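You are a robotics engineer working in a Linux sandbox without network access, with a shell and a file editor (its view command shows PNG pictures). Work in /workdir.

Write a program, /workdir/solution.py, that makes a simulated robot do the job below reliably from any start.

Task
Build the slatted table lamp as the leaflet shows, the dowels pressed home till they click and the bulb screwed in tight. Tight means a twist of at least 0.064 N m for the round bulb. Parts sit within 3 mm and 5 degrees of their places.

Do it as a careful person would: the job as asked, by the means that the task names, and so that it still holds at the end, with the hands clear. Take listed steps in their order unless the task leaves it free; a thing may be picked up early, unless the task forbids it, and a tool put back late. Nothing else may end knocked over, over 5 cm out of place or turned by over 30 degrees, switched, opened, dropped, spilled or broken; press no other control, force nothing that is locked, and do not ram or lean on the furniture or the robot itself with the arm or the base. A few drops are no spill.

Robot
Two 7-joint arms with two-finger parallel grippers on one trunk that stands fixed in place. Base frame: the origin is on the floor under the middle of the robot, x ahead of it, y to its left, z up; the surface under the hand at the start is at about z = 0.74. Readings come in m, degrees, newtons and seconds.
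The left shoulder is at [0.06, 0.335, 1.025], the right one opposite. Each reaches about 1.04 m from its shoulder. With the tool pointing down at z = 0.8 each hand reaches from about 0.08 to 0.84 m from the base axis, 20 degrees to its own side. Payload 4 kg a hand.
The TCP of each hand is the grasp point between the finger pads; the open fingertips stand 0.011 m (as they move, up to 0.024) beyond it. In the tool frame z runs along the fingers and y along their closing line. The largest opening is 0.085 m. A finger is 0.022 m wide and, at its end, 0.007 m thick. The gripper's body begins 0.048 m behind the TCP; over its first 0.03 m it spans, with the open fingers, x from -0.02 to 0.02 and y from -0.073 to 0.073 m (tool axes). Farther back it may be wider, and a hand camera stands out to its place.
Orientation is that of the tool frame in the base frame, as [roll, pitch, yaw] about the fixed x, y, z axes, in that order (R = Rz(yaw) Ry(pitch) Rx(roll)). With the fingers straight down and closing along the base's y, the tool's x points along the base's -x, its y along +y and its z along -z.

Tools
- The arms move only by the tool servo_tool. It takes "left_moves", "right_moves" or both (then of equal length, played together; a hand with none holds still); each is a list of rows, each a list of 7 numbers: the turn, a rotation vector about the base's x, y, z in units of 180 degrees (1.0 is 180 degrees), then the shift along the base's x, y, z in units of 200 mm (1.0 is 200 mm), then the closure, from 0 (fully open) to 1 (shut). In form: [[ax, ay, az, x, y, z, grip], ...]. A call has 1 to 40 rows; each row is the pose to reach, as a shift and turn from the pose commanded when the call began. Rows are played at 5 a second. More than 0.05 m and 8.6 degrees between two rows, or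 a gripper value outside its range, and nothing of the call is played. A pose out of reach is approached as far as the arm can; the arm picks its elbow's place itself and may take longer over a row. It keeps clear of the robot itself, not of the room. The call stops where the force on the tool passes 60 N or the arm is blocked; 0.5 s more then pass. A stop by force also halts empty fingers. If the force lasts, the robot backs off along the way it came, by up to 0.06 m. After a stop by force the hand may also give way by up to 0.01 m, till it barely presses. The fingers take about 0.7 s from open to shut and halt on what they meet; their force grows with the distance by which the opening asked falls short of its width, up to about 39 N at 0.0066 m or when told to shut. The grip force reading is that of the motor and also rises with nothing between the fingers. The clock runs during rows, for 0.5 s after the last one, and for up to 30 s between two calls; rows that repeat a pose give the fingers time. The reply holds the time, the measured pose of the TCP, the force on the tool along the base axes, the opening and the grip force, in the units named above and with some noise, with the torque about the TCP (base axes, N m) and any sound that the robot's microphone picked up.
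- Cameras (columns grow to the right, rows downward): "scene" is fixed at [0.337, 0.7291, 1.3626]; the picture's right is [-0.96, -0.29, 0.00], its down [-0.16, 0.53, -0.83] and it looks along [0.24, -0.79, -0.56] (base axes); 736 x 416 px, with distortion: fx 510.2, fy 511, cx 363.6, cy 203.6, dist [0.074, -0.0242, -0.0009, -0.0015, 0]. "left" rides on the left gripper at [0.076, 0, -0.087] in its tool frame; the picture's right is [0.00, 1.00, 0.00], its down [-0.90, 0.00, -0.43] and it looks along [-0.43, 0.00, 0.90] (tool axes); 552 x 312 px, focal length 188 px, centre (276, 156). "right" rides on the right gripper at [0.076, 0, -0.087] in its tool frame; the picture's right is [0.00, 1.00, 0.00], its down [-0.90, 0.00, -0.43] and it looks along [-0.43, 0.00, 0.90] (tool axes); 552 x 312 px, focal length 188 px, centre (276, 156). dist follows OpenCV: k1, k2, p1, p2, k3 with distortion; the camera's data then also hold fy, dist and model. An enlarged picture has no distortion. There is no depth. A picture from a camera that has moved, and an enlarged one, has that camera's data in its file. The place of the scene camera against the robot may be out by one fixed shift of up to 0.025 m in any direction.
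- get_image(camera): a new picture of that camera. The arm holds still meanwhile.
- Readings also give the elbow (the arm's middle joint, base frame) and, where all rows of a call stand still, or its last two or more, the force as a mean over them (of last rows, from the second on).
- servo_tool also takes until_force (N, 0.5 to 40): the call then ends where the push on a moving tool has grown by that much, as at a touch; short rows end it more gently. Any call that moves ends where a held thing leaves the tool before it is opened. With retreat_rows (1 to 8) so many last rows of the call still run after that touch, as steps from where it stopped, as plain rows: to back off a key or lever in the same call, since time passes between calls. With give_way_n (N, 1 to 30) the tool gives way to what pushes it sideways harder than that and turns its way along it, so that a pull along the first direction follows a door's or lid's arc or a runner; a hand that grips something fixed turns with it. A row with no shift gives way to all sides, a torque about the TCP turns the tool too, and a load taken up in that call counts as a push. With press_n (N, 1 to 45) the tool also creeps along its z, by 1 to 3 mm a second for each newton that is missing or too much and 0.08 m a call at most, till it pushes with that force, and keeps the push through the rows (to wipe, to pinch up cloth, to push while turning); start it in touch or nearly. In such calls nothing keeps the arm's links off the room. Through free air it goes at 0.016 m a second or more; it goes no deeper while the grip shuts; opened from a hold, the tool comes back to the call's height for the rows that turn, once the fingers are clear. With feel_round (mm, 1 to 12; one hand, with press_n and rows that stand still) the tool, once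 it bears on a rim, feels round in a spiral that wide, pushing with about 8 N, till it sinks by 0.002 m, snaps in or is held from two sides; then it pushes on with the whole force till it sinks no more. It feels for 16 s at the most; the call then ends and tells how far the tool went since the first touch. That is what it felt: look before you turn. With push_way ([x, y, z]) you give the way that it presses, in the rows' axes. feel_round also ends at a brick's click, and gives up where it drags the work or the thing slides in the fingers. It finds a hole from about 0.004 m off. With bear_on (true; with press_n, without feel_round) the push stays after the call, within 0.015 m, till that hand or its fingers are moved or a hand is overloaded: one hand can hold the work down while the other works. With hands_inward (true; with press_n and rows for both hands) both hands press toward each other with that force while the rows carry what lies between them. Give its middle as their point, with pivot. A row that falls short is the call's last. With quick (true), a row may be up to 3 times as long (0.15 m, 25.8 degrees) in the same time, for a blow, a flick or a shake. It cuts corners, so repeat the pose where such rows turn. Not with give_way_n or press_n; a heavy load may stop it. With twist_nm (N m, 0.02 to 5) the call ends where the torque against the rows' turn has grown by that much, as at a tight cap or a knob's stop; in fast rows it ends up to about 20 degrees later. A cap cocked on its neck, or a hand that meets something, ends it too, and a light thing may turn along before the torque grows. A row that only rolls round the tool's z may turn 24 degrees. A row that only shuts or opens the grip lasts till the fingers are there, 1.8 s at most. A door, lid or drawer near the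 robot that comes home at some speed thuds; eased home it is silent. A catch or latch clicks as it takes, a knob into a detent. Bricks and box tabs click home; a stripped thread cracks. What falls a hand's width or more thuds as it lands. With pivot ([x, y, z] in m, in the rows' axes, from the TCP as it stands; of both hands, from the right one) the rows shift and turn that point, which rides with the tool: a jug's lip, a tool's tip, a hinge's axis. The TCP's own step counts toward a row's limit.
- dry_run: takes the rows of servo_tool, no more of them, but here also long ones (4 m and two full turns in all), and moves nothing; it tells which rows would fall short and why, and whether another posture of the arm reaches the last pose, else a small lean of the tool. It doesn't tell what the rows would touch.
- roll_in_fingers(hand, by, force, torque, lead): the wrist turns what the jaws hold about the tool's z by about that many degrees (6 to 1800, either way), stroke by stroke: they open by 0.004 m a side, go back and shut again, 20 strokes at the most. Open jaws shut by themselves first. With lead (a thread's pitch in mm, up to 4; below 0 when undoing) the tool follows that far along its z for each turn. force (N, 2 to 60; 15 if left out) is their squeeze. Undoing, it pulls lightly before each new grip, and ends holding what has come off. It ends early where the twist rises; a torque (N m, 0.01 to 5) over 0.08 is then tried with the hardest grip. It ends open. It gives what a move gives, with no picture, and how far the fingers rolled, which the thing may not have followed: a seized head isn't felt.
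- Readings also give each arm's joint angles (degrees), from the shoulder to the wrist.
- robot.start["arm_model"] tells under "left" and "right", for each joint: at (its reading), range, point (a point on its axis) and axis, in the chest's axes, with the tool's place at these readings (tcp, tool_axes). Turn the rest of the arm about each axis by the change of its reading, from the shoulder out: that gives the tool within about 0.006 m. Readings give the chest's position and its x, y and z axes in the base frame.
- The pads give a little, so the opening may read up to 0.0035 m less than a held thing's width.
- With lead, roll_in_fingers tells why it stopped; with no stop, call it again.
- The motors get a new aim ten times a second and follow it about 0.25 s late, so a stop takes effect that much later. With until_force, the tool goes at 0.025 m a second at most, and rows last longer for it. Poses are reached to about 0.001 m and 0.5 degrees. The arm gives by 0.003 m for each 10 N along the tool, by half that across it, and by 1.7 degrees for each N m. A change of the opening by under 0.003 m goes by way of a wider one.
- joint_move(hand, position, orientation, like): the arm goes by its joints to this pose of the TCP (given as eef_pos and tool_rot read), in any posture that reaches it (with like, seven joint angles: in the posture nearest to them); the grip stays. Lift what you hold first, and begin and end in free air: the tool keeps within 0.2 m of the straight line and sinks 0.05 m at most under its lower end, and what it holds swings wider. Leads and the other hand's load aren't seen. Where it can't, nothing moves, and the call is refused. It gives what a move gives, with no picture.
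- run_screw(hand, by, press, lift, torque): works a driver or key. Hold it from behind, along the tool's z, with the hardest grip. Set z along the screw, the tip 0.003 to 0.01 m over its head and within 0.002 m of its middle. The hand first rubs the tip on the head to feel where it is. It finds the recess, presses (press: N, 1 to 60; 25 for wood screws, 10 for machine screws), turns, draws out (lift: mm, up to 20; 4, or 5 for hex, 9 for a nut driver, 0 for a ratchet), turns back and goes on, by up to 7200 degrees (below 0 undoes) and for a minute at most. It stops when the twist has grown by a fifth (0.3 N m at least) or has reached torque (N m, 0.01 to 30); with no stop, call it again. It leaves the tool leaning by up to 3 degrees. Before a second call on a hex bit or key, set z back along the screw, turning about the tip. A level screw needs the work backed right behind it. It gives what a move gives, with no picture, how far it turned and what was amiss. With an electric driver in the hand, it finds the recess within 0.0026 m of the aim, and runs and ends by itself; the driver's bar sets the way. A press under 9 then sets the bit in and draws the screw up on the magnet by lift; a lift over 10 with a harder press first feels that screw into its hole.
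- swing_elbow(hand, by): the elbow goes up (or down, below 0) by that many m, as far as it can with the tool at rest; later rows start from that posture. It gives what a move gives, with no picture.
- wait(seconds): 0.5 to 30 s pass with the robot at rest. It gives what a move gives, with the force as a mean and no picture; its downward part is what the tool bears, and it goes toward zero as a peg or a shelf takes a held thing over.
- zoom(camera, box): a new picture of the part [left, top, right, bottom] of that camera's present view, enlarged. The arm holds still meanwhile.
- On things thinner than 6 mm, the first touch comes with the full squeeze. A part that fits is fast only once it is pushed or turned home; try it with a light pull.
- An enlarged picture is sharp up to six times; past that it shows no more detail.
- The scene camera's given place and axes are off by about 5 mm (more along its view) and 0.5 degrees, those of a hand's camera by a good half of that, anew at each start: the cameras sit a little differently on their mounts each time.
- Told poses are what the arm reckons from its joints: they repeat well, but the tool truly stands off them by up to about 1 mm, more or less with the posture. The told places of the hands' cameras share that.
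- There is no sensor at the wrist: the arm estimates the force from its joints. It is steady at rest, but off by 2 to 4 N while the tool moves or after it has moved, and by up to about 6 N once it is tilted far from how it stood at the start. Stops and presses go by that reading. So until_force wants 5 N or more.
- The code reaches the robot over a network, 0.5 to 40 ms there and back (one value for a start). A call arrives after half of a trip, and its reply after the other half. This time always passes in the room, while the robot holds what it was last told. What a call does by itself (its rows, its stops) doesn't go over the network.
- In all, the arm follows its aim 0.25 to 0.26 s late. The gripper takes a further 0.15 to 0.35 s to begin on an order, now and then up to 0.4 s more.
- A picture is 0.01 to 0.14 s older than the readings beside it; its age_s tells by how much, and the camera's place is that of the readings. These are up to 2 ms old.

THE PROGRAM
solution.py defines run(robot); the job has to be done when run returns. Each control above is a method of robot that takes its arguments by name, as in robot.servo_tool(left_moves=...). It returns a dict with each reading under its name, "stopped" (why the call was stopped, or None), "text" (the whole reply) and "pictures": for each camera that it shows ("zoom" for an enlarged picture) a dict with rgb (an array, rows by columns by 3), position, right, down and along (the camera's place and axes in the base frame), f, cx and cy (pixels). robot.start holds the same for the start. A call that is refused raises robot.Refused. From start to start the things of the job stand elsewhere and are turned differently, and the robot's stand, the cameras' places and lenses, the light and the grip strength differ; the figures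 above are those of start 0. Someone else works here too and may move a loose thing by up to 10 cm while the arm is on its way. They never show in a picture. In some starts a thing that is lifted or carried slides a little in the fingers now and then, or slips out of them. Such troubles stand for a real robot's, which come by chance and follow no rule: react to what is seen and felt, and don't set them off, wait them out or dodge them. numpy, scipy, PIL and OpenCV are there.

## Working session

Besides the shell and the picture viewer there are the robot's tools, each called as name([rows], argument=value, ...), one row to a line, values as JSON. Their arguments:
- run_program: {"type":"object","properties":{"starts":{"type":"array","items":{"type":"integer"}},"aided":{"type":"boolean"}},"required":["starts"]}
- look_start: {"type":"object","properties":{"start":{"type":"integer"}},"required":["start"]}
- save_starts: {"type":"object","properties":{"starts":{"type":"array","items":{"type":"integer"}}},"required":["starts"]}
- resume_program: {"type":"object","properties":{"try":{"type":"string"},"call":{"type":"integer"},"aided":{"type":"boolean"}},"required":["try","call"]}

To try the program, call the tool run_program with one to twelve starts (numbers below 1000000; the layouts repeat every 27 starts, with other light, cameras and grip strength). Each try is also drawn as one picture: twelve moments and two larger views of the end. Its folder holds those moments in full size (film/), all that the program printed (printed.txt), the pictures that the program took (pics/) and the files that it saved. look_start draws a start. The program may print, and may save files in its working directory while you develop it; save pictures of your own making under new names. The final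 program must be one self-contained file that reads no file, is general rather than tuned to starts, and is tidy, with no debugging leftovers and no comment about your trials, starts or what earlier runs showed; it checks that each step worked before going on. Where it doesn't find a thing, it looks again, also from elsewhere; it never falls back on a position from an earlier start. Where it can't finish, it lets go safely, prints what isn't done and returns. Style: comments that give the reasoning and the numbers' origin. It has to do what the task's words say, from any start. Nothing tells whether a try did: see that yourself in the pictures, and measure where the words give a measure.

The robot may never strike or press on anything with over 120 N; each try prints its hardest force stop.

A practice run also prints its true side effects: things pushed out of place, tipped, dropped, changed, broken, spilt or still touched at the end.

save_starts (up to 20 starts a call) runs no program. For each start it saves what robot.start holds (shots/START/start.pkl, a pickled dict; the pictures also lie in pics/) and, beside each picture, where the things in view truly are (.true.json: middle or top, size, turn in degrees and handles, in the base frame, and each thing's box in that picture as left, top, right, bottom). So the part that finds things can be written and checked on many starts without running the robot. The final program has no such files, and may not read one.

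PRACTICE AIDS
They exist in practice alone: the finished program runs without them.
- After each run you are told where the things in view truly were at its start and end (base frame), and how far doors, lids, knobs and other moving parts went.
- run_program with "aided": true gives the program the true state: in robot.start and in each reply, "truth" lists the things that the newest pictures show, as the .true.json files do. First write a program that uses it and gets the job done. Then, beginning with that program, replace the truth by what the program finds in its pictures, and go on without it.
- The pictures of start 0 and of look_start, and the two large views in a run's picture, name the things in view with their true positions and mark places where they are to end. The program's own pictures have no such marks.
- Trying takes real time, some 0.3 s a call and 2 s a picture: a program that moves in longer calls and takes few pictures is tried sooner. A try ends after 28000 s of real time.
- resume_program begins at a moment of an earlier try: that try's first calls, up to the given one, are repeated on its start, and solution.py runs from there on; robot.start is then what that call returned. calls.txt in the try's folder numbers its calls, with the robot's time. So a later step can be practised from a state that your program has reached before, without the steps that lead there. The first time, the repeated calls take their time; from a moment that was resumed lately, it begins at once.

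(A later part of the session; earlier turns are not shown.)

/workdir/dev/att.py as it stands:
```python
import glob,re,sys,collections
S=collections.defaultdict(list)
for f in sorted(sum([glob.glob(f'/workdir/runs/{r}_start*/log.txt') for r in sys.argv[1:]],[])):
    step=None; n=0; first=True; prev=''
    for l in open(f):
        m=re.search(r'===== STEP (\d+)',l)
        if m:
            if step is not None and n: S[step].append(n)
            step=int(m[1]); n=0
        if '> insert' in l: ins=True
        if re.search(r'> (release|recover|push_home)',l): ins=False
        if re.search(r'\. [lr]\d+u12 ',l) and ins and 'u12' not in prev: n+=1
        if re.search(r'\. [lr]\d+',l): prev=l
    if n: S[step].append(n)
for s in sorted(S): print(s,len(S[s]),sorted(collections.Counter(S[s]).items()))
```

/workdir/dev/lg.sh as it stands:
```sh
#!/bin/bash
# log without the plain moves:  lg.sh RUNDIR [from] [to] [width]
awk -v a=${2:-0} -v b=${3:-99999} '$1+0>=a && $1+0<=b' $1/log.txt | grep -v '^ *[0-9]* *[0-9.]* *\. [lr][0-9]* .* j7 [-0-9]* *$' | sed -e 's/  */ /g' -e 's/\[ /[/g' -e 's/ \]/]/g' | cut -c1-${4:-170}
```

```bash
cd /workdir && a=$(grep "===== STEP 7" runs/015_start114/log.txt | awk '{print $1}'); bash dev/lg.sh runs/015_start114 $((a+18)) $((a+52)) 140 | grep -v "genexpr\|measure_load" | head -42; python3 dev/att.py 015
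```

```text
 276 636.0 DISC 1 wanted 1 pics 0.4s: base[479 -19 810]
 278 641.4 FIT measure_lamp base share 0.58 n 189 moved [-3.6 -0.5 0.] [0. 0. 0.8] err [-6. -0.5 0.] yaw -0.5 tilt 0.0/0
 278 641.4 FIT measure_lamp base share 0.60 n 189 moved [-4. -0.6 0.] [0. 0. 0.9] err [-6.5 -0.6 0.] yaw -0.4 tilt 0.0/0
 279 643.0 . l5u6 [521.7 -75.6 917.] [-180. 3. -90.] F [0.9 -0.5 0.] w24.0 j1 32 j2 52 j7 37 
 280 643.0 FIT measure_lamp base share 0.57 n 170 moved [0. -0.2 -0.] [0. 0. -0.1] err [-6.5 -0.7 0.] yaw -0.5 tilt 0.0/0
 280 643.0 FIT measure_lamp base share 0.57 n 170 moved [0. -0.2 0.] [0. 0. -0.1] err [-6.5 -0.7 0.] yaw -0.5 tilt 0.0/0
 282 646.9 . l10u12 [522.7 -76.3 908.] [-179. 3. -90.] F [-0.9 0.8 0.9] w24.0 j1 32 j2 52 j7 35 STOP row 10
 284 649.3 . l3u6 [521.6 -75.6 916.8] [-180. 3. -90.] F [0. -0.3 -0.3] w24.0 j1 32 j2 52 j7 36 
 285 649.3 FIT measure_lamp base share 0.58 n 170 moved [-0.1 0. 0.] [0. 0. 0.2] err [-6.6 -0.7 0.] yaw -0.3 tilt 0.0/0
 285 649.3 FIT measure_lamp base share 0.59 n 170 moved [-0.2 0. 0.] [0. 0. 0.1] err [-6.6 -0.7 0.] yaw -0.3 tilt 0.0/0
 285 649.3 > lose base[474. -20. 810.]
 286 650.8 > seek_strays
 288 655.7 DISC 1 wanted 1 pics 0.4s: base[479 -19 810]
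 290 661.1 FIT measure_lamp base share 0.52 n 194 moved [1.3 -0.6 0.] [0. 0. 0.5] err [-0.6 -0.8 0.] yaw -0.4 tilt 0.0/0
 290 661.1 FIT measure_lamp base share 0.56 n 194 moved [-4.8 -0.6 -0.] [0. 0. 0.4] err [-6.8 -0.7 0.] yaw -0.4 tilt 0.0/0
 291 662.8 . l5u6 [521.7 -75.2 917.1] [-180. 3. -91.] F [0.7 -0.5 0.4] w24.0 j1 32 j2 52 j7 36 
 292 662.8 FIT measure_lamp base share 0.58 n 170 moved [0.5 -0. 0.] [0. 0. -0.] err [-6.3 -0.7 0.] yaw -0.4 tilt 0.0/0
 292 662.8 FIT measure_lamp base share 0.58 n 170 moved [0.5 -0. 0.] [0. 0. -0.] err [-6.3 -0.7 0.] yaw -0.5 tilt 0.0/0
 294 666.9 . l10u12 [519. -75.7 907.9] [-179. 3. -90.] F [1. 0.2 9.8] w24.0 j1 32 j2 52 j7 35 
 294 666.9 off [0.6 -0.4 7.7] [0.1 -0.8 -0.1]
 295 668.0 off [-0.7 0.6 -7.5] [0. 0.6 -0.1]
 297 670.4 . l3u6 [521.2 -75.1 916.8] [180. 3. -90.] F [1.2 0.6 -1.] w24.0 j1 31 j2 52 j7 36 
 298 670.4 FIT measure_lamp base share 0.95 n 169 moved [5.6 0.1 0.] [0. 0. 0.2] err [-0.7 -0.7 0.] yaw -0.2 tilt 0.0/0
 298 670.4 FIT measure_lamp base share 0.95 n 169 moved [5.7 0.1 -0.] [0. 0. 0.1] err [-0.6 -0.7 -0.] yaw -0.3 tilt 0.0/0
 300 674.5 . l10u12 [527.8 -73.2 908.] [-179. 3. -90.] F [0.6 0.3 11.4] w24.0 j1 31 j2 52 j7 36 
 300 674.5 off [0.5 -0.9 7.8] [-0. -0.6 0.1]
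 301 675.6 off [-1. 1.2 -7.7] [-0. 0.4 -0.1]
 303 678.0 . l3u6 [527.6 -75. 917.2] [180. 3. -90.] F [1.7 0.2 -1.] w24.0 j1 32 j2 53 j7 37 
 304 678.0 FIT measure_lamp base share 0.96 n 170 moved [0. -0.1 0.] [0. 0. -0.] err [-0.7 -0.8 0.] yaw -0.3 tilt 0.0/0
 304 678.0 FIT measure_lamp base share 0.96 n 170 moved [0. -0.1 0.] [0. 0. -0.] err [-0.7 -0.8 0.] yaw -0.3 tilt 0.0/0
 307 683.2 . l10u12 [527.3 -77.8 900.3] [-180. 3. -90.] F [-0.8 -0.1 0.2] w24.0 j1 32 j2 54 j7 36 
 308 688.9 . l26u12 [527.2 -77.1 832.6] [-180. 3. -90.] F [1.8 3.2 4.5] w24.0 j1 32 j2 57 j7 34 
 308 688.9 > release
 310 692.8 off [0.2 -1.5 -2.4] [-0. -0. -0.]
 310 692.8 > lose long slat[526. -22. 815.]
 310 692.8 > inspect long slat
0 12 [(1, 12)]
1 12 [(1, 12)]
2 12 [(1, 11), (3, 1)]
3 11 [(1, 11)]
4 11 [(1, 11)]
5 10 [(1, 10)]
6 11 [(1, 11)]
7 11 [(1, 10), (4, 1)]
8 8 [(1, 8)]
9 9 [(1, 9)]
10 9 [(1, 9)]
11 9 [(1, 9)]
12 9 [(1, 9)]
13 9 [(1, 9)]
14 9 [(1, 9)]
```

```bash
cd /workdir && wc -l src/*.py && cat src/80_job.py
```

```text
   18 src/10_head.py
   67 src/20_pose.py
  186 src/30_shapes.py
  204 src/40_vision.py
  293 src/50_detect.py
  219 src/60_arm.py
  119 src/70_plan.py
  664 src/80_job.py
 1770 total
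# ---------------------------------------------------------------- the job

# The leaflet's steps: the part, its place on the base, and the height over the table (mm) at
# which its underside first meets the lamp: the base's top, the socket, the bulb, the dowels.
Step = namedtuple('Step', 'shape place entry')
STEPS = [Step(DOWEL, flat(x * MM, y * MM, 10 * MM), 26) for x, y in HOLES]
STEPS += [Step(BULB, flat(0, 0, 35 * MM), 56), Step(TUBE, flat(0, 0, 26 * MM), 107)]
for level in (26, 70):
    STEPS += [Step(LONG, flat(0, y * MM, level * MM), 140) for y in (-46, 46)]
    STEPS += [Step(SHORT, flat(x * MM, 0, (level + 22) * MM, 90), 140) for x in (-66, 66)]
STEPS += [Step(FRAME, flat(0, 0, 114 * MM), 140)]

# From 0.37 m up, a picture shows a strip of the table 0.34 m deep and about 0.6 m wide well.
STATIONS = [(0.45, 0.33), (0.78, 0.33), (0.78, 0.02), (0.45, 0.02),
            (0.45, -0.17), (0.78, -0.17), (0.78, -0.48), (0.45, -0.48)]
# The fingers come down this much wider than a part; the second is for tight places.
SPARES = (14 * MM, 8 * MM)
# Where a part doesn't enter, it is tried again beside the measured place. The unit is what the
# chamfers take up: 1.5 mm for a dowel in its hole, and 3 mm for a slat over two dowels.
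NUDGES = [(0, 0), (0, 0), (1, 0), (-1, 0), (0, 1), (0, -1)]
# Where a thing really is, over 0.65 of its lines lie on edges, and elsewhere under 0.5.
SURE = 0.58
# Where to press on each part, in mm from its middle; on a slat, between the shade and a dowel.
PUSHES = {'dowel': (0,), 'tube shade': (26,), 'long slat': (36, 42), 'short slat': (22, 12), 'frame': (68,)}
THREAD = 9 * MM     # the bulb sinks by this as it is screwed in: 2.5 turns of a 3.6 mm thread
TRIES = 20


class Unfinished(Exception):
    """The job can't be taken further."""


class Scene:
    """What is where on the table, kept up to date with the hand cameras."""

    def __init__(self, robot):
        readings = dict(robot.start)
        self.arms = [Arm(robot, readings, name) for name in ('left', 'right')]
        self.arm = self.arms[0]                         # the one at work; the other is parked
        self.things, self.clutter = [], np.zeros((0, 3))
        self.missing = [BASE, RACK] + [step.shape for step in STEPS]
        self.last_seen = {}                             # what is newly lost, as it was last seen
        self.facing = X                                 # the way that the base's x points, roughly

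    def use(self, arm):
        if arm is not self.arm:
            self.arm.park()
            self.arm = arm
        return arm

    def others(self, *these):
        return [t for t in self.things if t not in these and all(t is not arm.load for arm in self.arms)]

    def known(self, name):
        return [thing for thing in self.things if thing.name == name]

    def lose(self, thing):
        self.things.remove(thing)
        self.missing.append(thing.shape)
        self.last_seen[thing.shape] = thing
        if thing.name == 'base':
            self.facing = thing.T[:3, 0]

    def adopt(self, pictures, clutter):
        for thing in discover(self.missing, pictures, self.others(), clutter):
            # The base looks the same turned half round, which a push won't have done to it.
            if thing.name == 'base' and thing.T[:3, 0] @ self.facing < 0:
                thing.T = thing.T @ turned('z', 180)
            self.things.append(thing)
            self.missing.remove(thing.shape)

    def view(self, spot, height=0.37, yaw=0.0, arm=None):
        self.use(arm or self.arms[int(spot[1] < -0.08)]).look_at(spot, height, yaw)
        return self.arm.photo()

    def tour(self, stations, again=False):
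        """Pictures from the stations; from other places and sides if they are taken again."""
        if again:
            return [self.view((x - 0.03, y + 0.06), 0.33, 45 * np.sign(-y - 0.02)) for x, y in stations]
        return [self.view(station) for station in stations]

    def survey(self):
        """Look over the whole table, and calibrate each camera on the way."""
        pictures = []
        for arm in self.arms:
            arm.park()
        for arm, stations in zip(self.arms, (STATIONS[:4], STATIONS[4:])):
            self.use(arm).fingers(WIDE)
            pictures += self.tour(stations)
            self.calibrate(arm, pictures)
        self.adopt(pictures, self.clutter)
        if self.missing:
            pictures = self.tour(STATIONS[::-1], again=True)
            self.adopt(pictures, self.clutter)
        self.clutter = map_clutter(pictures, self.things)
        return True

    def calibrate(self, arm, pictures):
        """Views of the base from opposite sides show the camera's shift, from two heights its tilt."""
        further = (self.view(spot, height, 0, arm) for height in (0.4, 0.32)
                   for spot in product((0.45, 0.7), (-0.12, 0.12)))
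        # The camera may sit so far out along its view that the base seems of another size.
        for picture, depth in ((p, d) for p in chain(pictures[::-1], further) for d in (0, 7, -7)):
            arm.mount = pose(depth * MM * UP)
            for base in discover([BASE], [picture], [], self.clutter):
                easy, views = arm.easy_yaw(tool_pose(base.middle, 0)), []
                for twist, height in ((0, 0.42), (105, 0.28), (0, 0.28), (-105, 0.28)):
                    arm.look_at(base.middle, height, easy + twist)
                    views.append(arm.photo(base.corners))
                if calibrate(arm, views, base) > 0.75:
                    return
        raise Unfinished('the base was not found')

    def refresh(self, pictures):
        """Check the last of some wide pictures against what is known; tells if anything moved."""
        moved = [t for t in self.others() if t.shape is not RACK and emptiness(t, pictures[-1]) > 0.25]
        for thing in moved:
            self.lose(thing)
        if self.missing:
            self.adopt(pictures, self.clutter)
        return bool(moved)

    def seek_strays(self):
        """Look for each newly lost thing where it was last seen: from above, then from aslant.

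        A part that seems to lie within 8 mm of another may in truth lean on it.
        """
        while self.last_seen:
            (shape, lost), before, pictures = self.last_seen.popitem(), self.others(), []
            spot = lost.middle
            arm = self.arms[int(spot[1] < -0.08)]
            # A picture is wide but not deep, so the camera moves along its width.
            for dx, dy in ((0, 0), (0, 0.15), (0, -0.15), (-0.14, 0), (0.14, 0)) * (shape in self.missing):
                aim = np.clip(spot[0] + dx, 0.42, 0.85), spot[1] + dy
                pictures.append(self.view(aim, 0.38, -90 * arm.side * (dx != 0), arm))
                self.refresh(pictures)
                found = [thing for thing in self.known(shape.name) if thing not in before][:1]
                if found and (found[0].name == 'base' or gap(found[0], self.others(*found)) > 8 * MM):
                    break
            else:
                if pictures and shape.name != 'base':
                    self.seek_perched(lost, pictures, found)

    def seek_perched(self, lost, pictures, doubtful):
        """Look for a part on top of others, which it may have shifted as it fell."""
        for thing in self.others(*doubtful):
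            if thing.name != 'base' and norm((thing.middle - lost.middle)[:2]) < 0.25:
                found = fit(thing, pictures, self.others(thing), sliding(thing))
                if found.share > 0.7 and found.count > 100:
                    thing.T = found.T
        thing = find_perched(lost, pictures, self.others(*doubtful), self.clutter)
        if thing and not doubtful:
            self.things.append(thing)
            self.missing.remove(thing.shape)
        elif thing and perched(thing):
            doubtful[0].T = thing.T

    def find(self, name):
        """The known things of a name; if there is none, the whole table is searched."""
        if not self.known(name):
            self.seek_strays()
        for again in (False, True):
            if not self.known(name):
                pictures = self.tour(STATIONS, again)
                self.adopt(pictures, self.clutter)
        if not self.known(name):
            self.adopt(pictures, self.clutter[:0])      # it may have been taken for clutter
        if not self.known(name):
            raise Unfinished(f'no {name} was found')
        return self.known(name)

    @property
    def lamp(self):
        return self.find('base')[0]

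    def measure(self, thing):
        """Fit a thing on the table anew to a close picture, or lose it."""
        picture = self.arm.photo(thing.corners)
        guesses = [thing]
        if thing.shape in (LONG, SHORT) and abs(thing.T[2, 0]) < 0.5:
            rest = POSTURES[thing.name][int(upright(thing))][0]
            guesses.append(Thing(thing.shape, flat(*thing.middle[:2], TABLE, heading(thing.T[:3, 0])) @ rest))
        fits = [fit(guess, [picture], self.others(thing), sliding(guess)) for guess in guesses]
        before = thing.corners
        thing.T, share, count = first_best(fits, 0.05)
        if (share < SURE or count < 20 or emptiness(thing, picture) > 0.14
                or part_of_longer(thing, [picture], self.others(thing), share + 0.05)):
            self.lose(thing)
            raise Trouble(f'the {thing.name} is not where it was')
        if norm(thing.corners - before, axis=1).max() > 6 * MM:
            raise Trouble(f'the {thing.name} lies otherwise than planned for')

    def measure_load(self, picture, askew=0.5):
        """Fit the held part to a picture; tells whether it is seen there.

        Mostly it sits as it was gripped. Else its weight or a push has made it slide up or down
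        between the pads and swing about them; the base also turns about its round socket.
        askew says how many mm it may be out of square with the pads.
        """
        arm, held = self.arm, picture.in_front[1]
        pads = tool_pose(apply(arm.T, UP * (fingertip(arm.width) - PAD)), tool_yaw(arm.T))
        found = first_best([fit(held, [picture], self.others(), freedoms(
            pads, held.shape.radius, x=1, y=1, z=slide, X=roll, Y=slide, Z=10 if held.shape is BASE else 0.3))
            for slide, roll in ((0.3, 0.5), (8, 0.5), (30, 0.5), (4, 0.5 if held.shape is BASE else askew))], 0.1)
        if found.share > SURE:
            held.T = arm.load.T = found.T
            arm.grasp = inv(arm.T) @ found.T
        return found.share > SURE

    def measure_lamp(self, picture, *new):
        """Fit the lamp to a picture; tells whether it is still there, and loses it if not.

        Many of its edges have the same wood on both sides, so fewer of them show. Shifted along
        its length it would still match many, but the table would then show through it.
        """
        lamp = self.lamp
        found = first_best([fit(lamp, [picture], [*self.others(), *new], sliding(lamp, reach))
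                            for reach in (3, 12)], 0.02)
        in_view = found.count >= 40     # a hand that leans far looks past the lamp
        if in_view:
            lamp.T = found.T
        if (in_view and found.share < 0.5) or emptiness(lamp, picture) > 0.04:
            self.lose(lamp)
        return lamp in self.things


class Job(Scene):
    """The handling of the parts, step by step."""

    def __init__(self, robot):
        super().__init__(robot)
        self.done = 0               # how many of the STEPS
        self.fast = False           # whether the present step's part is known to be home
        self.site = None            # where the base is to stand, while it is being moved there
        self.origin = None          # where the load was picked up

    def plan(self, thing, goals, **limits):
        """A plan with room to spare, else a tight one, else one that doubts the clutter."""
        for spare, clutter in ((SPARES[0], self.clutter), (SPARES[1], self.clutter), (SPARES[1], self.clutter[:0])):
            found = plan(self.arms, thing, goals, self.others(thing), clutter, spare, **limits)
            if found:
                return found
        return None

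    def pick(self, plan):
        """Look at the part from above and again from close by, then take it and lift it."""
        arm, thing, grasp = self.use(plan.arm), plan.thing, plan.grasp
        arm.travel(backed(thing.T @ grasp.hand, 0.1))
        if self.refresh([arm.photo()]):
            raise Trouble('something has been moved')
        arm.fingers(grasp.width + plan.spare)
        for distance in (0.05, 0.0):
            self.measure(thing)
            hand = backed(thing.T @ grasp.hand, distance)
            if not arm.feel(hand) and arm.off(hand) > 4 * MM:
                raise Trouble(f'the hand met something on its way to the {thing.name}')
            arm.settle(hand)
        arm.fingers(0)
        if abs(arm.opening - grasp.width) > 4 * MM:
            arm.fingers(grasp.width + plan.spare)
            raise Trouble(f'the fingers missed the {thing.name}')
        self.origin = thing.T
        arm.load, arm.grasp, arm.width = thing, grasp.held, arm.opening
        arm.glide(raised(arm.T, 0.03))

    def release(self):
        self.arm.let_go()
        self.arm.glide(backed(self.arm.T, 0.05))

    def put_down(self, goal):
        """Set the load down on the table (or back in the rack) by feel."""
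        arm, thing = self.arm, self.arm.load
        arm.travel(goal @ inv(arm.grasp))
        self.refresh([arm.photo()])
        self.measure_load(arm.photo(thing.corners), askew=20)
        if not room_for(Thing(thing.shape, goal), self.others(), self.clutter[:0]):
            raise Trouble(f'the place for the {thing.name} is taken')
        if arm.feel(raised(goal, 0.03) @ inv(arm.grasp)):
            arm.settle(raised(goal, 0.03) @ inv(arm.grasp))
            arm.feel(raised(goal, -1.5 * MM) @ inv(arm.grasp), step=2.5 * MM)
        if (thing.T - goal)[2, 3] > 5 * MM:
            raise Trouble(f'the {thing.name} did not come down to the table')
        self.release()
        thing.T = goal

    def free_spots(self, thing):
        """Six places within easy reach where a thing can be gripped again from any side."""
        spots = np.array(list(product(np.arange(0.38, 0.67, 0.02), np.arange(-0.5, 0.41, 0.02))))
        planned = [Thing(BASE, self.site)] if self.site is not None else []
        taken = np.vstack([self.clutter] + [other.skin for other in self.others(thing) + planned])
        room = cKDTree(taken[:, :2]).query(spots)[0] - thing.shape.radius
        cost = (norm(spots - thing.middle[:2], axis=1) + norm(spots - (0.45, 0), axis=1)
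                + 30 * np.maximum(0.05 - room, 0))
        chosen = []
        for i in cost.argsort():
< truncated lines 306-374 >
...  def free(self, thing):
        """Get a part out of an awkward place: lift it, else lift a neighbour away, else push it."""
        neighbours = sorted((other for other in self.others(thing) if other.name not in ('base', 'rack')
                             and gap(thing, [other]) < 0.025), key=lambda other: gap(thing, [other]))
        if not (any(map(self.relocate, [thing, *neighbours])) or (not perched(thing) and self.shove(thing))):
            raise Unfinished(f'there is no way to grip the {thing.name}')

    def tidy(self):
        """Find what was lost. If a part lies on others, lay it on the table and tell so.

        A dowel is centred by the pads however it lies, so it is taken straight from there.
        """
        self.seek_strays()
        strays = [thing for thing in self.others() if perched(thing) and thing.shape is not DOWEL]
        if strays:
            self.free(strays[0])
        return bool(strays)

    def recover(self):
        """After trouble: put back what is held, or note that it fell, and lift the hand clear."""
        for arm in self.arms:
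            thing = arm.load
            if thing and not arm.slipped:
                with suppress(Trouble):
                    self.use(arm)
                    self.put_down(self.origin)
            if arm.load and not arm.slipped:
                with suppress(Trouble):
                    arm.feel(raised(arm.T, TABLE - thing.corners[:, 2].min()))
            if arm.load:
                arm.let_go()
                self.lose(thing)
        with suppress(Trouble):
            self.arm.glide(backed(self.arm.T, 0.02))
            self.arm.glide(self.arm.lifted(self.arm.T, SAFE))
            if self.arm.wound_up:
                self.arm.park()

    def persist(self, action):
        """Repeat an action till it tells that it is done."""
        for _ in range(TRIES):
            try:
                if action():
                    return
            except Trouble as trouble:
                print(f'Trying again: {trouble}.')
                self.recover()
        raise Unfinished('a step kept failing')

    # Step 1: the base

    def crowd(self, site):
        """The things that would lie too near a lamp on this site to be gripped beside it.

        The hand is 69 mm wide to each side at the lamp's height, and the lamp's side stands
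        11 mm within its base; the bulb and the shade are gripped early, and higher up.
        """
        def distance(points):
            return norm(np.maximum(np.abs(apply(inv(site), points)[:, :2]) - (0.088, 0.068), 0), axis=1).min()

        return [t for t in self.others(self.lamp) if distance(t.skin) < (0.025 if t.shape in ROUND else 0.045)]

    def choose_site(self):
        """The place for the base that takes the fewest moves, among those that both arms reach.

        With the fingers straight down over the dowels a hand reaches 0.70 m from its shoulder,
        and the lamp's farthest grip lies 0.08 m from its middle.
        """
        def cost(site):
            reach = max(norm(site[:2, 3] - arm.shoulder[:2]) for arm in self.arms)
            crowd = self.crowd(site) if reach < 0.615 else None
            if crowd is None or any(thing.shape in (RACK, DOWEL) for thing in crowd):
                return np.inf
            way = norm((site - now)[:2, 3]) + abs(wrap(heading(site[:3, 0]) - heading(now[:3, 0]), 180)) / 900
            return len(crowd) + 1.2 * (site is not now) + way + reach

        now = self.lamp.T
        return min([now] + [flat(x, y, TABLE, yaw) for x, y, yaw in product(
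            np.arange(0.4, 0.59, 0.02), np.arange(-0.1, 0.11, 0.02), range(0, 180, 15))], key=cost)

    def place_base(self):
        """One move towards a base that stands free on its site; tells whether it does."""
        if self.tidy():
            return False
        base = self.lamp
        if self.site is None:
            self.site = self.choose_site()
        crowd = self.crowd(self.site)
        if crowd:
            self.free(crowd[0])
        elif norm((base.T - self.site)[:2, 3]) > 0.01 or abs(base.T[:3, 0] @ self.site[:3, 1]) > 0.1:
            found = self.plan(base, [self.site, self.site @ turned('z', 180)], lean=25)
            if not found:
                raise Unfinished('there is no way to grip the base')
            self.pick(found)
            self.put_down(found.goal)
        else:
            self.site = None
        return self.site is None

    # The other steps

    def bring(self, step):
        """Take a part to its place if one can go there straight, else move one to where it can."""
        self.fast = False
        if self.tidy():
            return None
        lamp = self.lamp
        seat = raised(step.place, THREAD if step.shape is BULB else 0)
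        goals = [lamp.T @ seat @ turned('z', yaw) for yaw in range(0, 360, 15 if step.shape in ROUND else 180)]
        # Slats slide down the dowels by themselves; from under 60 mm they do so without a knock.
        limits = dict(rise=step.entry * MM - seat[2, 3] + 0.02, drop=0.0 if step.shape in ROUND else 0.06)
        parts = sorted(self.find(step.shape.name), key=lambda part: (not perched(part), norm(part.middle - lamp.middle)))
        # Leaning far, the hand comes close to the lamp; that is kept for a dowel that lies.
        for part, lean in product(parts, (22, 58) if step.shape is DOWEL else (22,)):
            found = self.plan(part, goals, lean=lean, **limits)
            if found:
                seat = inv(lamp.T) @ found.goal
                self.pick(found)
                return self.insert(step, seat, limits['drop'])
        return self.free(parts[0])

    def sight(self):
        """Measure the load and the lamp in one picture, so that the camera's errors cancel."""
        lamp = self.lamp
        picture = self.arm.photo(np.vstack([lamp.corners, self.arm.load.corners]))
        if not self.measure_load(picture):
            raise Trouble(f'the {self.arm.load.name} is not seen in the hand as it was gripped')
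        return self.measure_lamp(picture)

    def insert(self, step, seat, most_drop):
        """Lower the load onto its seat, a pose in the lamp's frame, and let go of it there."""
        arm, part = self.arm, self.arm.load
        entry = step.entry * MM - step.place[2, 3] - (THREAD if step.shape is BULB else 0)

        def hand(rise, nudge=(0, 0)):
            return pose((*np.multiply(nudge, MM), rise)) @ self.lamp.T @ seat @ inv(arm.grasp)

        for nudge in np.multiply(NUDGES, 1.5 if step.shape in ROUND else 3):
            # Over its hole, a dowel's tip is taken for the hole's rim; so it is seen 15 mm aside.
            above = hand(entry + 0.02)
            aside = above[:2, 1] * np.sign(above[:2, 1] @ (self.lamp.T - above)[:2, 3]) * 15 * (step.shape is DOWEL)
            if self.use(arm).off(above) > 0.035:
                arm.travel(hand(entry + 0.02, aside))
                if not self.sight():
                    continue
            if not (arm.feel(hand(entry + 8 * MM, aside)) and self.sight()):
                arm.glide(raised(arm.T, 0.02))
                continue
            drop = least_drop(hand(0), arm.width, self.others(), most_drop + 5 * MM)
            if drop is None:
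                raise Trouble(f'the {part.name} has slid too far in the fingers')
            arm.settle(hand(entry + 5 * MM, nudge))
            # 5 mm down, a part is past the chamfers, so it is in its hole or over its dowels.
            arm.heard = ''
            arm.feel(hand(max(entry - 9 * MM, drop), nudge), force=2 * TOUCH, step=2 * MM)
            if (arm.T - hand(entry))[2, 3] < -5 * MM:
                down = raised(arm.T, (hand(drop) - arm.T)[2, 3])
                if step.shape is not DOWEL:
                    arm.feel(raised(down, -1 * MM), force=2 * TOUCH, step=3 * MM)
                    break
                if self.press(down) or (arm.T - down)[2, 3] < 5 * MM:
                    break
            arm.glide(raised(arm.T, (hand(entry + 8 * MM) - arm.T)[2, 3]))
        else:
            raise Trouble(f'the {part.name} does not enter')
        self.release()
        self.lose(part)
        # The frame's height is always felt: that is the check on the whole stack under it.
        self.fast = self.fast or step.shape in (TUBE, LONG, SHORT)

    def press(self, seated):
        """Press a dowel till it clicks, at 10 to 12 N; the arm gives 3 mm for each 10 N."""
        self.arm.feel(raised(seated, -8 * MM), force=20, step=2 * MM)
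        self.fast = 'snap' in self.arm.heard or 'click' in self.arm.heard
        return self.fast

    def inspect(self, step):
        """How far a step's part stands above its place, or None if it isn't on the lamp.

        A slat is seen along its length, where the shade doesn't hide it, from either end.
        """
        lamp, arm = self.lamp, self.arm
        part = Thing(step.shape, lamp.T @ step.place)
        yaw, easy = tool_yaw(arm.T), arm.easy_yaw(tool_pose(part.middle, 0))
        yaw += wrap(heading(part.T[:3, 0]) - yaw, 180) * (step.shape not in ROUND)
        for twist in np.clip(wrap(yaw - easy + np.array([0, 180])), -135, 135):
            part.T = lamp.T @ step.place
            arm.travel(tool_pose((*part.middle[:2], SAFE + 0.04), easy + twist))
            picture = arm.photo(np.vstack([lamp.corners, part.corners]))
            whole = Thing(lamp.shape.plus(step.shape, step.place), lamp.T)
            found = fit(whole, [picture], self.others(lamp), sliding(whole, 6))
            if found.share > SURE:
                lamp.T = found.T
            # The parts have about 1 mm of play. A dowel's height is told by its click instead;
            # the others may have stuck anywhere on their way down from the entry.
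            guesses = [(0, 0.1)] + [(rise, 16) for rise in range(16, step.entry + 12 - round(step.place[2, 3] / MM), 30)
                                    if step.shape is not DOWEL]
            fits = []
            for rise, reach in guesses:
                part.T = raised(lamp.T @ step.place, rise * MM)
                fits.append(fit(part, [picture], self.others(), freedoms(
                    part.T, part.shape.radius, x=1.5, y=1.5, z=reach, X=1.5, Y=1.5, Z=1.5)))
            found = first_best(fits, 0.15)
            if found.share > SURE and found.count > 15:
                # Unless it is in by 3 mm, it merely lies on top.
                entered = found.T[2, 3] < TABLE + (step.entry - 3) * MM
                return (found.T - lamp.T @ step.place)[2, 3] if entered else None
        if not self.measure_lamp(picture):
            raise Trouble('the lamp has been moved')
        return None

    def screw_in(self, proud):
        """Turn the bulb till the twist reaches 0.1 N m, well over the 0.064 N m asked for."""
        arm = self.arm
        globe = self.lamp.T[:3, 3] + UP * (0.087 + proud)
        hand = tool_pose(globe + 5 * MM * UP, arm.easy_yaw(tool_pose(globe, 0)))
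        arm.travel(backed(hand, 0.06))
        arm.fingers(0.04 + SPARES[0])
        if not self.measure_lamp(arm.photo(self.lamp.corners), Thing(BULB, pose(globe - 0.052 * UP))):
            raise Trouble('the lamp has been moved')
        hand[:2, 3] = self.lamp.T[:2, 3]
        if not arm.feel(hand):
            raise Trouble('the hand met something on its way to the bulb')
        arm.settle(hand)
        arm.fingers(0)
        if arm.opening < 0.03:          # from above, the empty socket looks like the 40 mm globe
            arm.glide(backed(arm.T, 0.05))
            return self.bring(STEPS[self.done])
        reply = arm.call('roll_in_fingers', hand=arm.name, by=1200, force=15, torque=0.1, lead=3.6)
        self.fast = 'rose to the torque' in reply['text']
        arm.fingers(0.04 + SPARES[0])
        arm.glide(backed(arm.T, 0.05))

    def push_home(self, step, proud):
        """Press on a part with the shut fingertips: on both its ends, as it may be stuck askew."""
        part, heights = Thing(step.shape, self.lamp.T @ step.place), []
        top = part.corners[:, 2].max()
        outward = np.cross(UP, self.lamp.T[:3, :3] @ unit(step.place[:3, 3] * (1, 1, 0)))
        for side in (1,) if step.shape is DOWEL else (1, -1):
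            hands = [backed(tool_pose((*apply(part.T, side * x * MM * X)[:2], top),
                                      heading(part.T[:3, 0]) + turn, lean * outward), fingertip(0))
                     for lean, x, turn in product((0, 12, 24), PUSHES[part.name], range(0, 360, 90))]
            options = [(arm, T) for arm in (self.arm, *self.arms) for T in hands if arm.strain(T, 0.1, 30) < np.inf]
            if not options:
                raise Trouble(f'the {part.name} is out of reach')
            arm, hand = max(options, key=lambda option: min(gap(hand_at(option[1], 0), self.others()), 1 * MM))
            self.use(arm).travel(raised(hand, proud + 0.02))
            arm.fingers(0)
            arm.feel(raised(hand, proud + 5 * MM))
            if step.shape is DOWEL:
                self.press(hand)
            else:
                arm.feel(raised(hand, -5 * MM), force=2 * TOUCH, step=2 * MM)
            heights.append((arm.T - hand)[2, 3])
            arm.glide(raised(arm.T, 0.02))
        self.fast = np.abs(heights).max() < 2.5 * MM
        if max(heights) < -2.5 * MM:    # nothing is there: from above, a slat looks like the one below
            self.bring(step)

    def advance(self):
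        """One move towards the next step's part in its place; tells whether it is there."""
        step = STEPS[self.done]
        place = Thing(step.shape, self.lamp.T @ step.place).middle
        if any(norm((lost.middle - place)[:2]) > 0.012 for lost in list(self.last_seen.values())):
            self.seek_strays()
        proud = self.inspect(step) if step.shape in self.missing else None
        if proud is None:
            self.bring(step)
        elif self.fast and proud < 4 * MM:
            self.missing.remove(step.shape)
            self.last_seen.pop(step.shape, None)
            self.lamp.shape = self.lamp.shape.plus(step.shape, step.place)
            self.done, self.fast = self.done + 1, False
            return True
        elif step.shape is BULB:
            self.screw_in(proud)
        else:
            self.push_home(step, proud)
        return False

    def build(self):
        self.persist(self.survey)
        self.persist(self.place_base)
        while self.done < len(STEPS):
            self.persist(self.advance)


def run(robot):
    job = Job(robot)
    try:
        job.build()
        print('The lamp is built.')
    except (Unfinished, Trouble, robot.Refused) as reason:
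        left = ', '.join(step.shape.name for step in STEPS[job.done:])
        print(f'Stopped, because {reason}. Not fitted: {left}.')
        with suppress(Unfinished, Trouble, robot.Refused):
            job.recover()
    for arm in job.arms:
        with suppress(Trouble, robot.Refused):
            arm.park()
```

```bash
cd /workdir && cat dev/hooks.py dev/build.sh dev/lg.sh dev/ed.py; cat /tmp/f2.py; ls runs | tail -15
```

```text
# ======================================================= DEV HOOKS (not part of the final file)
import time as _time, traceback as _tb, sys as _sys, pickle as _pk
_LOG = open('log.txt', 'w', buffering=1)
_S = dict(n=0, t=0.0, truth=None, depth=0, pic=0, job=None)
_TN = {'base': 'lamp base', 'bulb': 'round bulb', 'frame': 'lamp frame', 'dowel': 'beech dowel'}
np.set_printoptions(precision=1, suppress=True, linewidth=200)


def _log(*a):
    print(f"{_S['n']:4d} {_S['t']:6.1f} " + ' ' * _S['depth'], *a, file=_LOG)


class _Robot:
    def __init__(s, r):
        s.r, s.start, s.Refused = r, r.start, r.Refused

    def __getattr__(s, tool):
        def f(**k):
            job = _S['job']
            if tool == 'servo_tool' and job and job.arm.load and _S.get('drop') is not None and 'until_force' not in k:
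                key = job.arm.name + '_moves'
                if _S['drop'] < len(k[key]):
                    rows = [r[:6] + [1 - min(1, (job.arm.width + 0.012) / WIDE) if i >= _S['drop'] else r[6]] for i, r in enumerate(k[key][:_S['drop'] + 5])]
                    _S['drop'] = None
                    s.r.servo_tool(**{key: rows})
                    _log('INJECTED DROP', job.arm.load.name)
                    _S['n'] += 2
                    s.r.wait(seconds=1.5)
                    k = {key: [[0, 0, 0, 0, 0, 0, 1]] * 3}
                else:
                    _S['drop'] -= len(k[key])
            rep = getattr(s.r, tool)(**k)
            _S['n'] += 1
            _S['t'] = rep.get('t', _S['t'])
            if rep.get('truth') and rep.get('pictures'):
                _S['truth'] = rep['truth']
            if rep.get('pictures'):
                _S['pic'] += 1
            heard = [l for l in rep['text'].splitlines() if l.startswith('heard')]
            if tool in ('servo_tool', 'roll_in_fingers', 'joint_move'):
                h = k.get('hand') or ('left' if 'left_moves' in k else 'right')
                rows = len(k.get(h + '_moves', []))
                _log(f". {h[0]}{rows}{'u%g' % k['until_force'] if 'until_force' in k else ''}", np.array(rep[h + '_eef_pos']) * 1000,
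                     np.array(rep[h + '_tool_rot']).round(), 'F', np.array(rep[h + '_contact_force']), 'w%.1f' % (1000 * rep[h + '_grip_width']),
                     'j1 %.0f j2 %.0f j7 %.0f' % tuple(rep[h + '_joint angles'][i] for i in (0, 1, 6)), ('STOP ' + (str(rep['stopped'])[11:17] if 'changed' in rep['stopped'] else rep['stopped'][:150])) if rep['stopped'] else '', *heard)
                if tool != 'servo_tool' or (rep['stopped'] and 'changed' not in str(rep['stopped'])):
                    _log('TEXT', [l for l in rep['text'].splitlines() if not l.startswith(('left_', 'right_', 'chest', 't:'))])
            elif heard:
                _log(*heard)
            return rep
        return f


def _err(thing):
    if not _S['truth']:
        return ''
    ts = [t for t in _S['truth'] if t['name'] == _TN.get(thing.name, thing.name)]
    if not ts:
        return 'no truth'
    mid = apply(thing.T, (0, 0, 0.028)) if thing.name == 'base' else thing.middle
    t = min(ts, key=lambda t: norm(t['centre'] - mid))
    tilt = np.degrees(np.arccos(min(1, abs(thing.T[2, 2]))))
    return f"err {(mid - t['centre']) * 1000}" + ('' if thing.shape in ROUND else f" yaw {wrap(heading(thing.T[:3, 0]) - t['yaw'], 180):.1f}") + f" tilt {tilt:.1f}/{t['tilt']}"


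def _draw(p, things, others, name):
    k = 1100 / p.size[0]
    im = cv2.resize(np.uint8(p.rgb), None, fx=k, fy=k, interpolation=cv2.INTER_CUBIC)
    for t in things:
        tr = Trace(t, p, others)
        if len(tr.lines):
            tr.match(np.eye(4), 0.8)
            for q, f in zip(tr.pixels, tr.found):
                cv2.circle(im, np.int32(((q + 0.5) * k - 0.5) * 16), 22, (0, 0, 255) if f else (255, 0, 0), -1, cv2.LINE_AA, 4)
    cv2.imwrite(name, im[..., ::-1], [cv2.IMWRITE_JPEG_QUALITY, 80])


_fit0 = fit


def fit(thing, pictures, others, motion):
    r = _fit0(thing, pictures, others, motion)
    who = _sys._getframe(1).f_code.co_name
    who = _sys._getframe(2).f_code.co_name if who == '<listcomp>' else who
    if who not in ('judge', 'calibrate', 'fit_freely', '<genexpr>', 'seek_perched'):
        new = Thing(thing.shape, r[0])
        _log(f"FIT {who} {thing.name} share {r[1]:.2f} n {r[2]} moved {(new.middle - thing.middle) * 1000} {rotvec(r[0] @ inv(thing.T))}", _err(new))
        p = pictures[0]
        keep = p.in_front
        p.in_front = [t for t in keep if t is not thing]
        if 0: _draw(p, [new], [o for o in others if o is not thing], f"f{_S['n']:04d}_{who}_{thing.name.split()[0]}.jpg")
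        p.in_front = keep
    return r


_cal0 = calibrate


def calibrate(arm, pictures, thing):
    r = _cal0(arm, pictures, thing)
    _log(f'CAL {arm.name} share {r:.2f}', arm.mount[:3, 3] * 1000, rotvec(arm.mount).round(2).tolist(), _err(thing))
    return r


_disc0 = discover


def discover(shapes, pictures, known, clutter):
    t0 = _time.process_time()
    r = _disc0(shapes, pictures, known, clutter)
    _log(f'DISC {len(shapes)} wanted {len(pictures)} pics {_time.process_time() - t0:.1f}s:', *[f'{t.name}{(t.middle * 1000).round().astype(int)}' for t in r])
    return r


def _desc(a):
    if isinstance(a, Plan):
        p, q = a.thing.T @ a.grasp.hand, a.goal @ inv(a.grasp.held)
        return f"{a.arm.name} {a.thing.name} at {a.thing.middle * 1000} grip {a.grasp.hand[:3, 3] * 1000} lean {norm(tool_lean(p)):.0f}/{norm(tool_lean(q)):.0f} yaw {tool_yaw(p):.0f}/{tool_yaw(q):.0f} spare {a.spare * 1000:.0f}"
    if isinstance(a, Thing):
        return f'{a.name}{(a.middle * 1000).round()}'
    if isinstance(a, Step):
        return f'{a.shape.name}'
    if isinstance(a, np.ndarray) and a.shape == (4, 4):
        return f'{a[:3, 3] * 1000}y{heading(a[:3, 0]):.0f}'
    if isinstance(a, (float, np.floating)):
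        return f'{a:.4f}'
    return str(a) if isinstance(a, (str, bool, int, np.bool_, type(None))) else '_'


def _wrap(cls, name):
    f0 = getattr(cls, name, None)
    if f0 is None:
        return

    def f(self, *a, **k):
        _log('>', name, *map(_desc, a))
        _S['depth'] += 1
        t0 = _time.process_time()
        try:
            r = f0(self, *a, **k)
        except Exception as e:
            if not hasattr(e, 'told'):
                e.told = 1
                _log('!!', type(e).__name__, e)
            raise
        finally:
            _S['depth'] -= 1
        if r is not None:
            _log('<', name, _desc(r), f'cpu {_time.process_time() - t0:.1f}')
        return r
    setattr(cls, name, f)


for _n in 'survey seek_strays lose pick put_down relocate free recover choose_site bring insert press inspect screw_in push_home release shove'.split():
    _wrap(Job, _n)
_DROP = 0.12
_pick0, _perch0 = Job.pick, find_perched


def _pick(self, plan):
    _S['drop'] = None
    _pick0(self, plan)
    rng = _S.setdefault('rng', np.random.default_rng(int(self.arms[0].first.rgb.sum()) % 99991))
    key = (self.done, self.site is None)
    if key not in _S.setdefault('dropped', set()) and rng.random() < _DROP * (0.3 if plan.thing.name == 'base' else 1):
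        _S['drop'] = int(rng.integers(3, 20))
    _S['dropped'].add(key)


def find_perched(lost, pictures, known, clutter):
    shape, spot = lost.shape, lost.T
    t0 = _time.process_time()
    r = _perch0(lost, pictures, known, clutter)
    _pk.dump(dict(name=shape.name, spot=spot, pics=[p.n for p in pictures], known=[(t.name, t.T) for t in known], clutter=clutter, done=_S['job'].done), open(f"perch{_S['n']:04d}.pkl", 'wb'))
    _log(f'PERCH {shape.name} {_time.process_time() - t0:.1f}s', *((r.middle * 1000, _err(r)) if r else ('none',)))
    return r


Job.pick = _pick
_photo0, _play0, _init0 = Arm.photo, Arm.play, Job.__init__


def _init(self, robot):
    _init0(self, robot)
    _S['job'] = self


def _photo(self, points=None):
    p, j = _photo0(self, points), _S['job']
    p.n = _S['n']
    _pk.dump(dict(png=cv2.imencode('.png', np.uint8(p.rgb))[1], told=p.told, f=p.f, centre=p.centre, arm=self.name, T=self.T, opening=self.opening, mount=self.mount,
                  load=self.load and (self.load.name, self.load.T), width=self.width, things=[(t.name, t.T) for t in j.others()], done=j.done, truth=_S['truth'],
                  missing=[s.name for s in j.missing], who=_sys._getframe(1).f_code.co_name), open(f"p{_S['n']:04d}.pkl", 'wb'))
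    return p


def _play(self, poses, **k):
    r = _play0(self, poses, **k)
    if not r and self.off(poses[-1]) > 0.0025:
        _log('   off', (self.T - poses[-1])[:3, 3] * 1000, rotvec(self.T @ inv(poses[-1])))
    return r


Arm.photo, Arm.play, Job.__init__ = _photo, _play, _init
_adv0 = Job.advance


def _adv(self):
    if _S.get('done') != self.done:
        _S['done'] = self.done
        _log(f'===== STEP {self.done} {STEPS[self.done].shape.name}')
        _pk.dump(dict(things=[(t.name, t.T) for t in self.things], clutter=self.clutter, missing=[s.name for s in self.missing], done=self.done,
                      mounts=[a.mount for a in self.arms], n=_S['n'], arm=self.arm.name, closure=[a.closure for a in self.arms]), open(f'state{self.done}.pkl', 'wb'))
    return _adv0(self)


Job.advance = _adv
_run0 = run


def run(robot):
    t0 = _time.time()
    try:
        _run0(_Robot(robot))
    except Exception:
        _log(_tb.format_exc())
        print(_tb.format_exc()[-600:])
    print(f"calls {_S['n']} pics {_S['pic']} t {_S['t']:.0f} real {_time.time() - t0:.0f} cpu {_time.process_time():.0f}")
#!/bin/bash
cd /workdir; cat src/*.py > solution.py; [ "$1" = dev ] && cat dev/hooks.py >> solution.py; python3 -m py_compile solution.py; wc -l solution.py
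#!/bin/bash
# log without the plain moves:  lg.sh RUNDIR [from] [to] [width]
awk -v a=${2:-0} -v b=${3:-99999} '$1+0>=a && $1+0<=b' $1/log.txt | grep -v '^ *[0-9]* *[0-9.]* *\. [lr][0-9]* .* j7 [-0-9]* *$' | sed -e 's/  */ /g' -e 's/\[ /[/g' -e 's/ \]/]/g' | cut -c1-${4:-170}
def sub(f,a,b):
    s=open(f).read(); assert s.count(a)==1,(f,a,s.count(a)); open(f,'w').write(s.replace(a,b))
def span(f,a,b,new):
    s=open(f).read(); assert s.count(a)==1,(f,a,s.count(a)); i=s.index(a); j=s.index(b,i+1) if b else len(s); open(f,'w').write(s[:i]+new+s[j:])
HD,PO,S,V,D,A,P,J=['/workdir/src/'+n+'.py' for n in '10_head 20_pose 30_shapes 40_vision 50_detect 60_arm 70_plan 80_job'.split()]; H='/workdir/dev/hooks.py'
exec(open('/workdir/dev/off.py').read())
ims=[]
for a in sys.argv[1:]:
    run,n=a.split(':'); p=loadpic(f'/workdir/runs/{run}/p{int(n):04d}.pkl')
    k=700/p.size[0]; l=[t for t in p.things if t.name=='base']
    print(a,[emptiness(t,p) for t in l])
    ims.append(draw(p,l,k)); ims.append(cv2.resize(np.uint8(np.dstack([p.foreground*127+128]*3)),ims[-1].shape[1::-1]))
save(ims,2)
014_start89
014_start90
014_start91
015_start108
015_start109
015_start110
015_start111
015_start112
015_start113
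015_start114
015_start115
015_start116
015_start117
015_start118
015_start119
```

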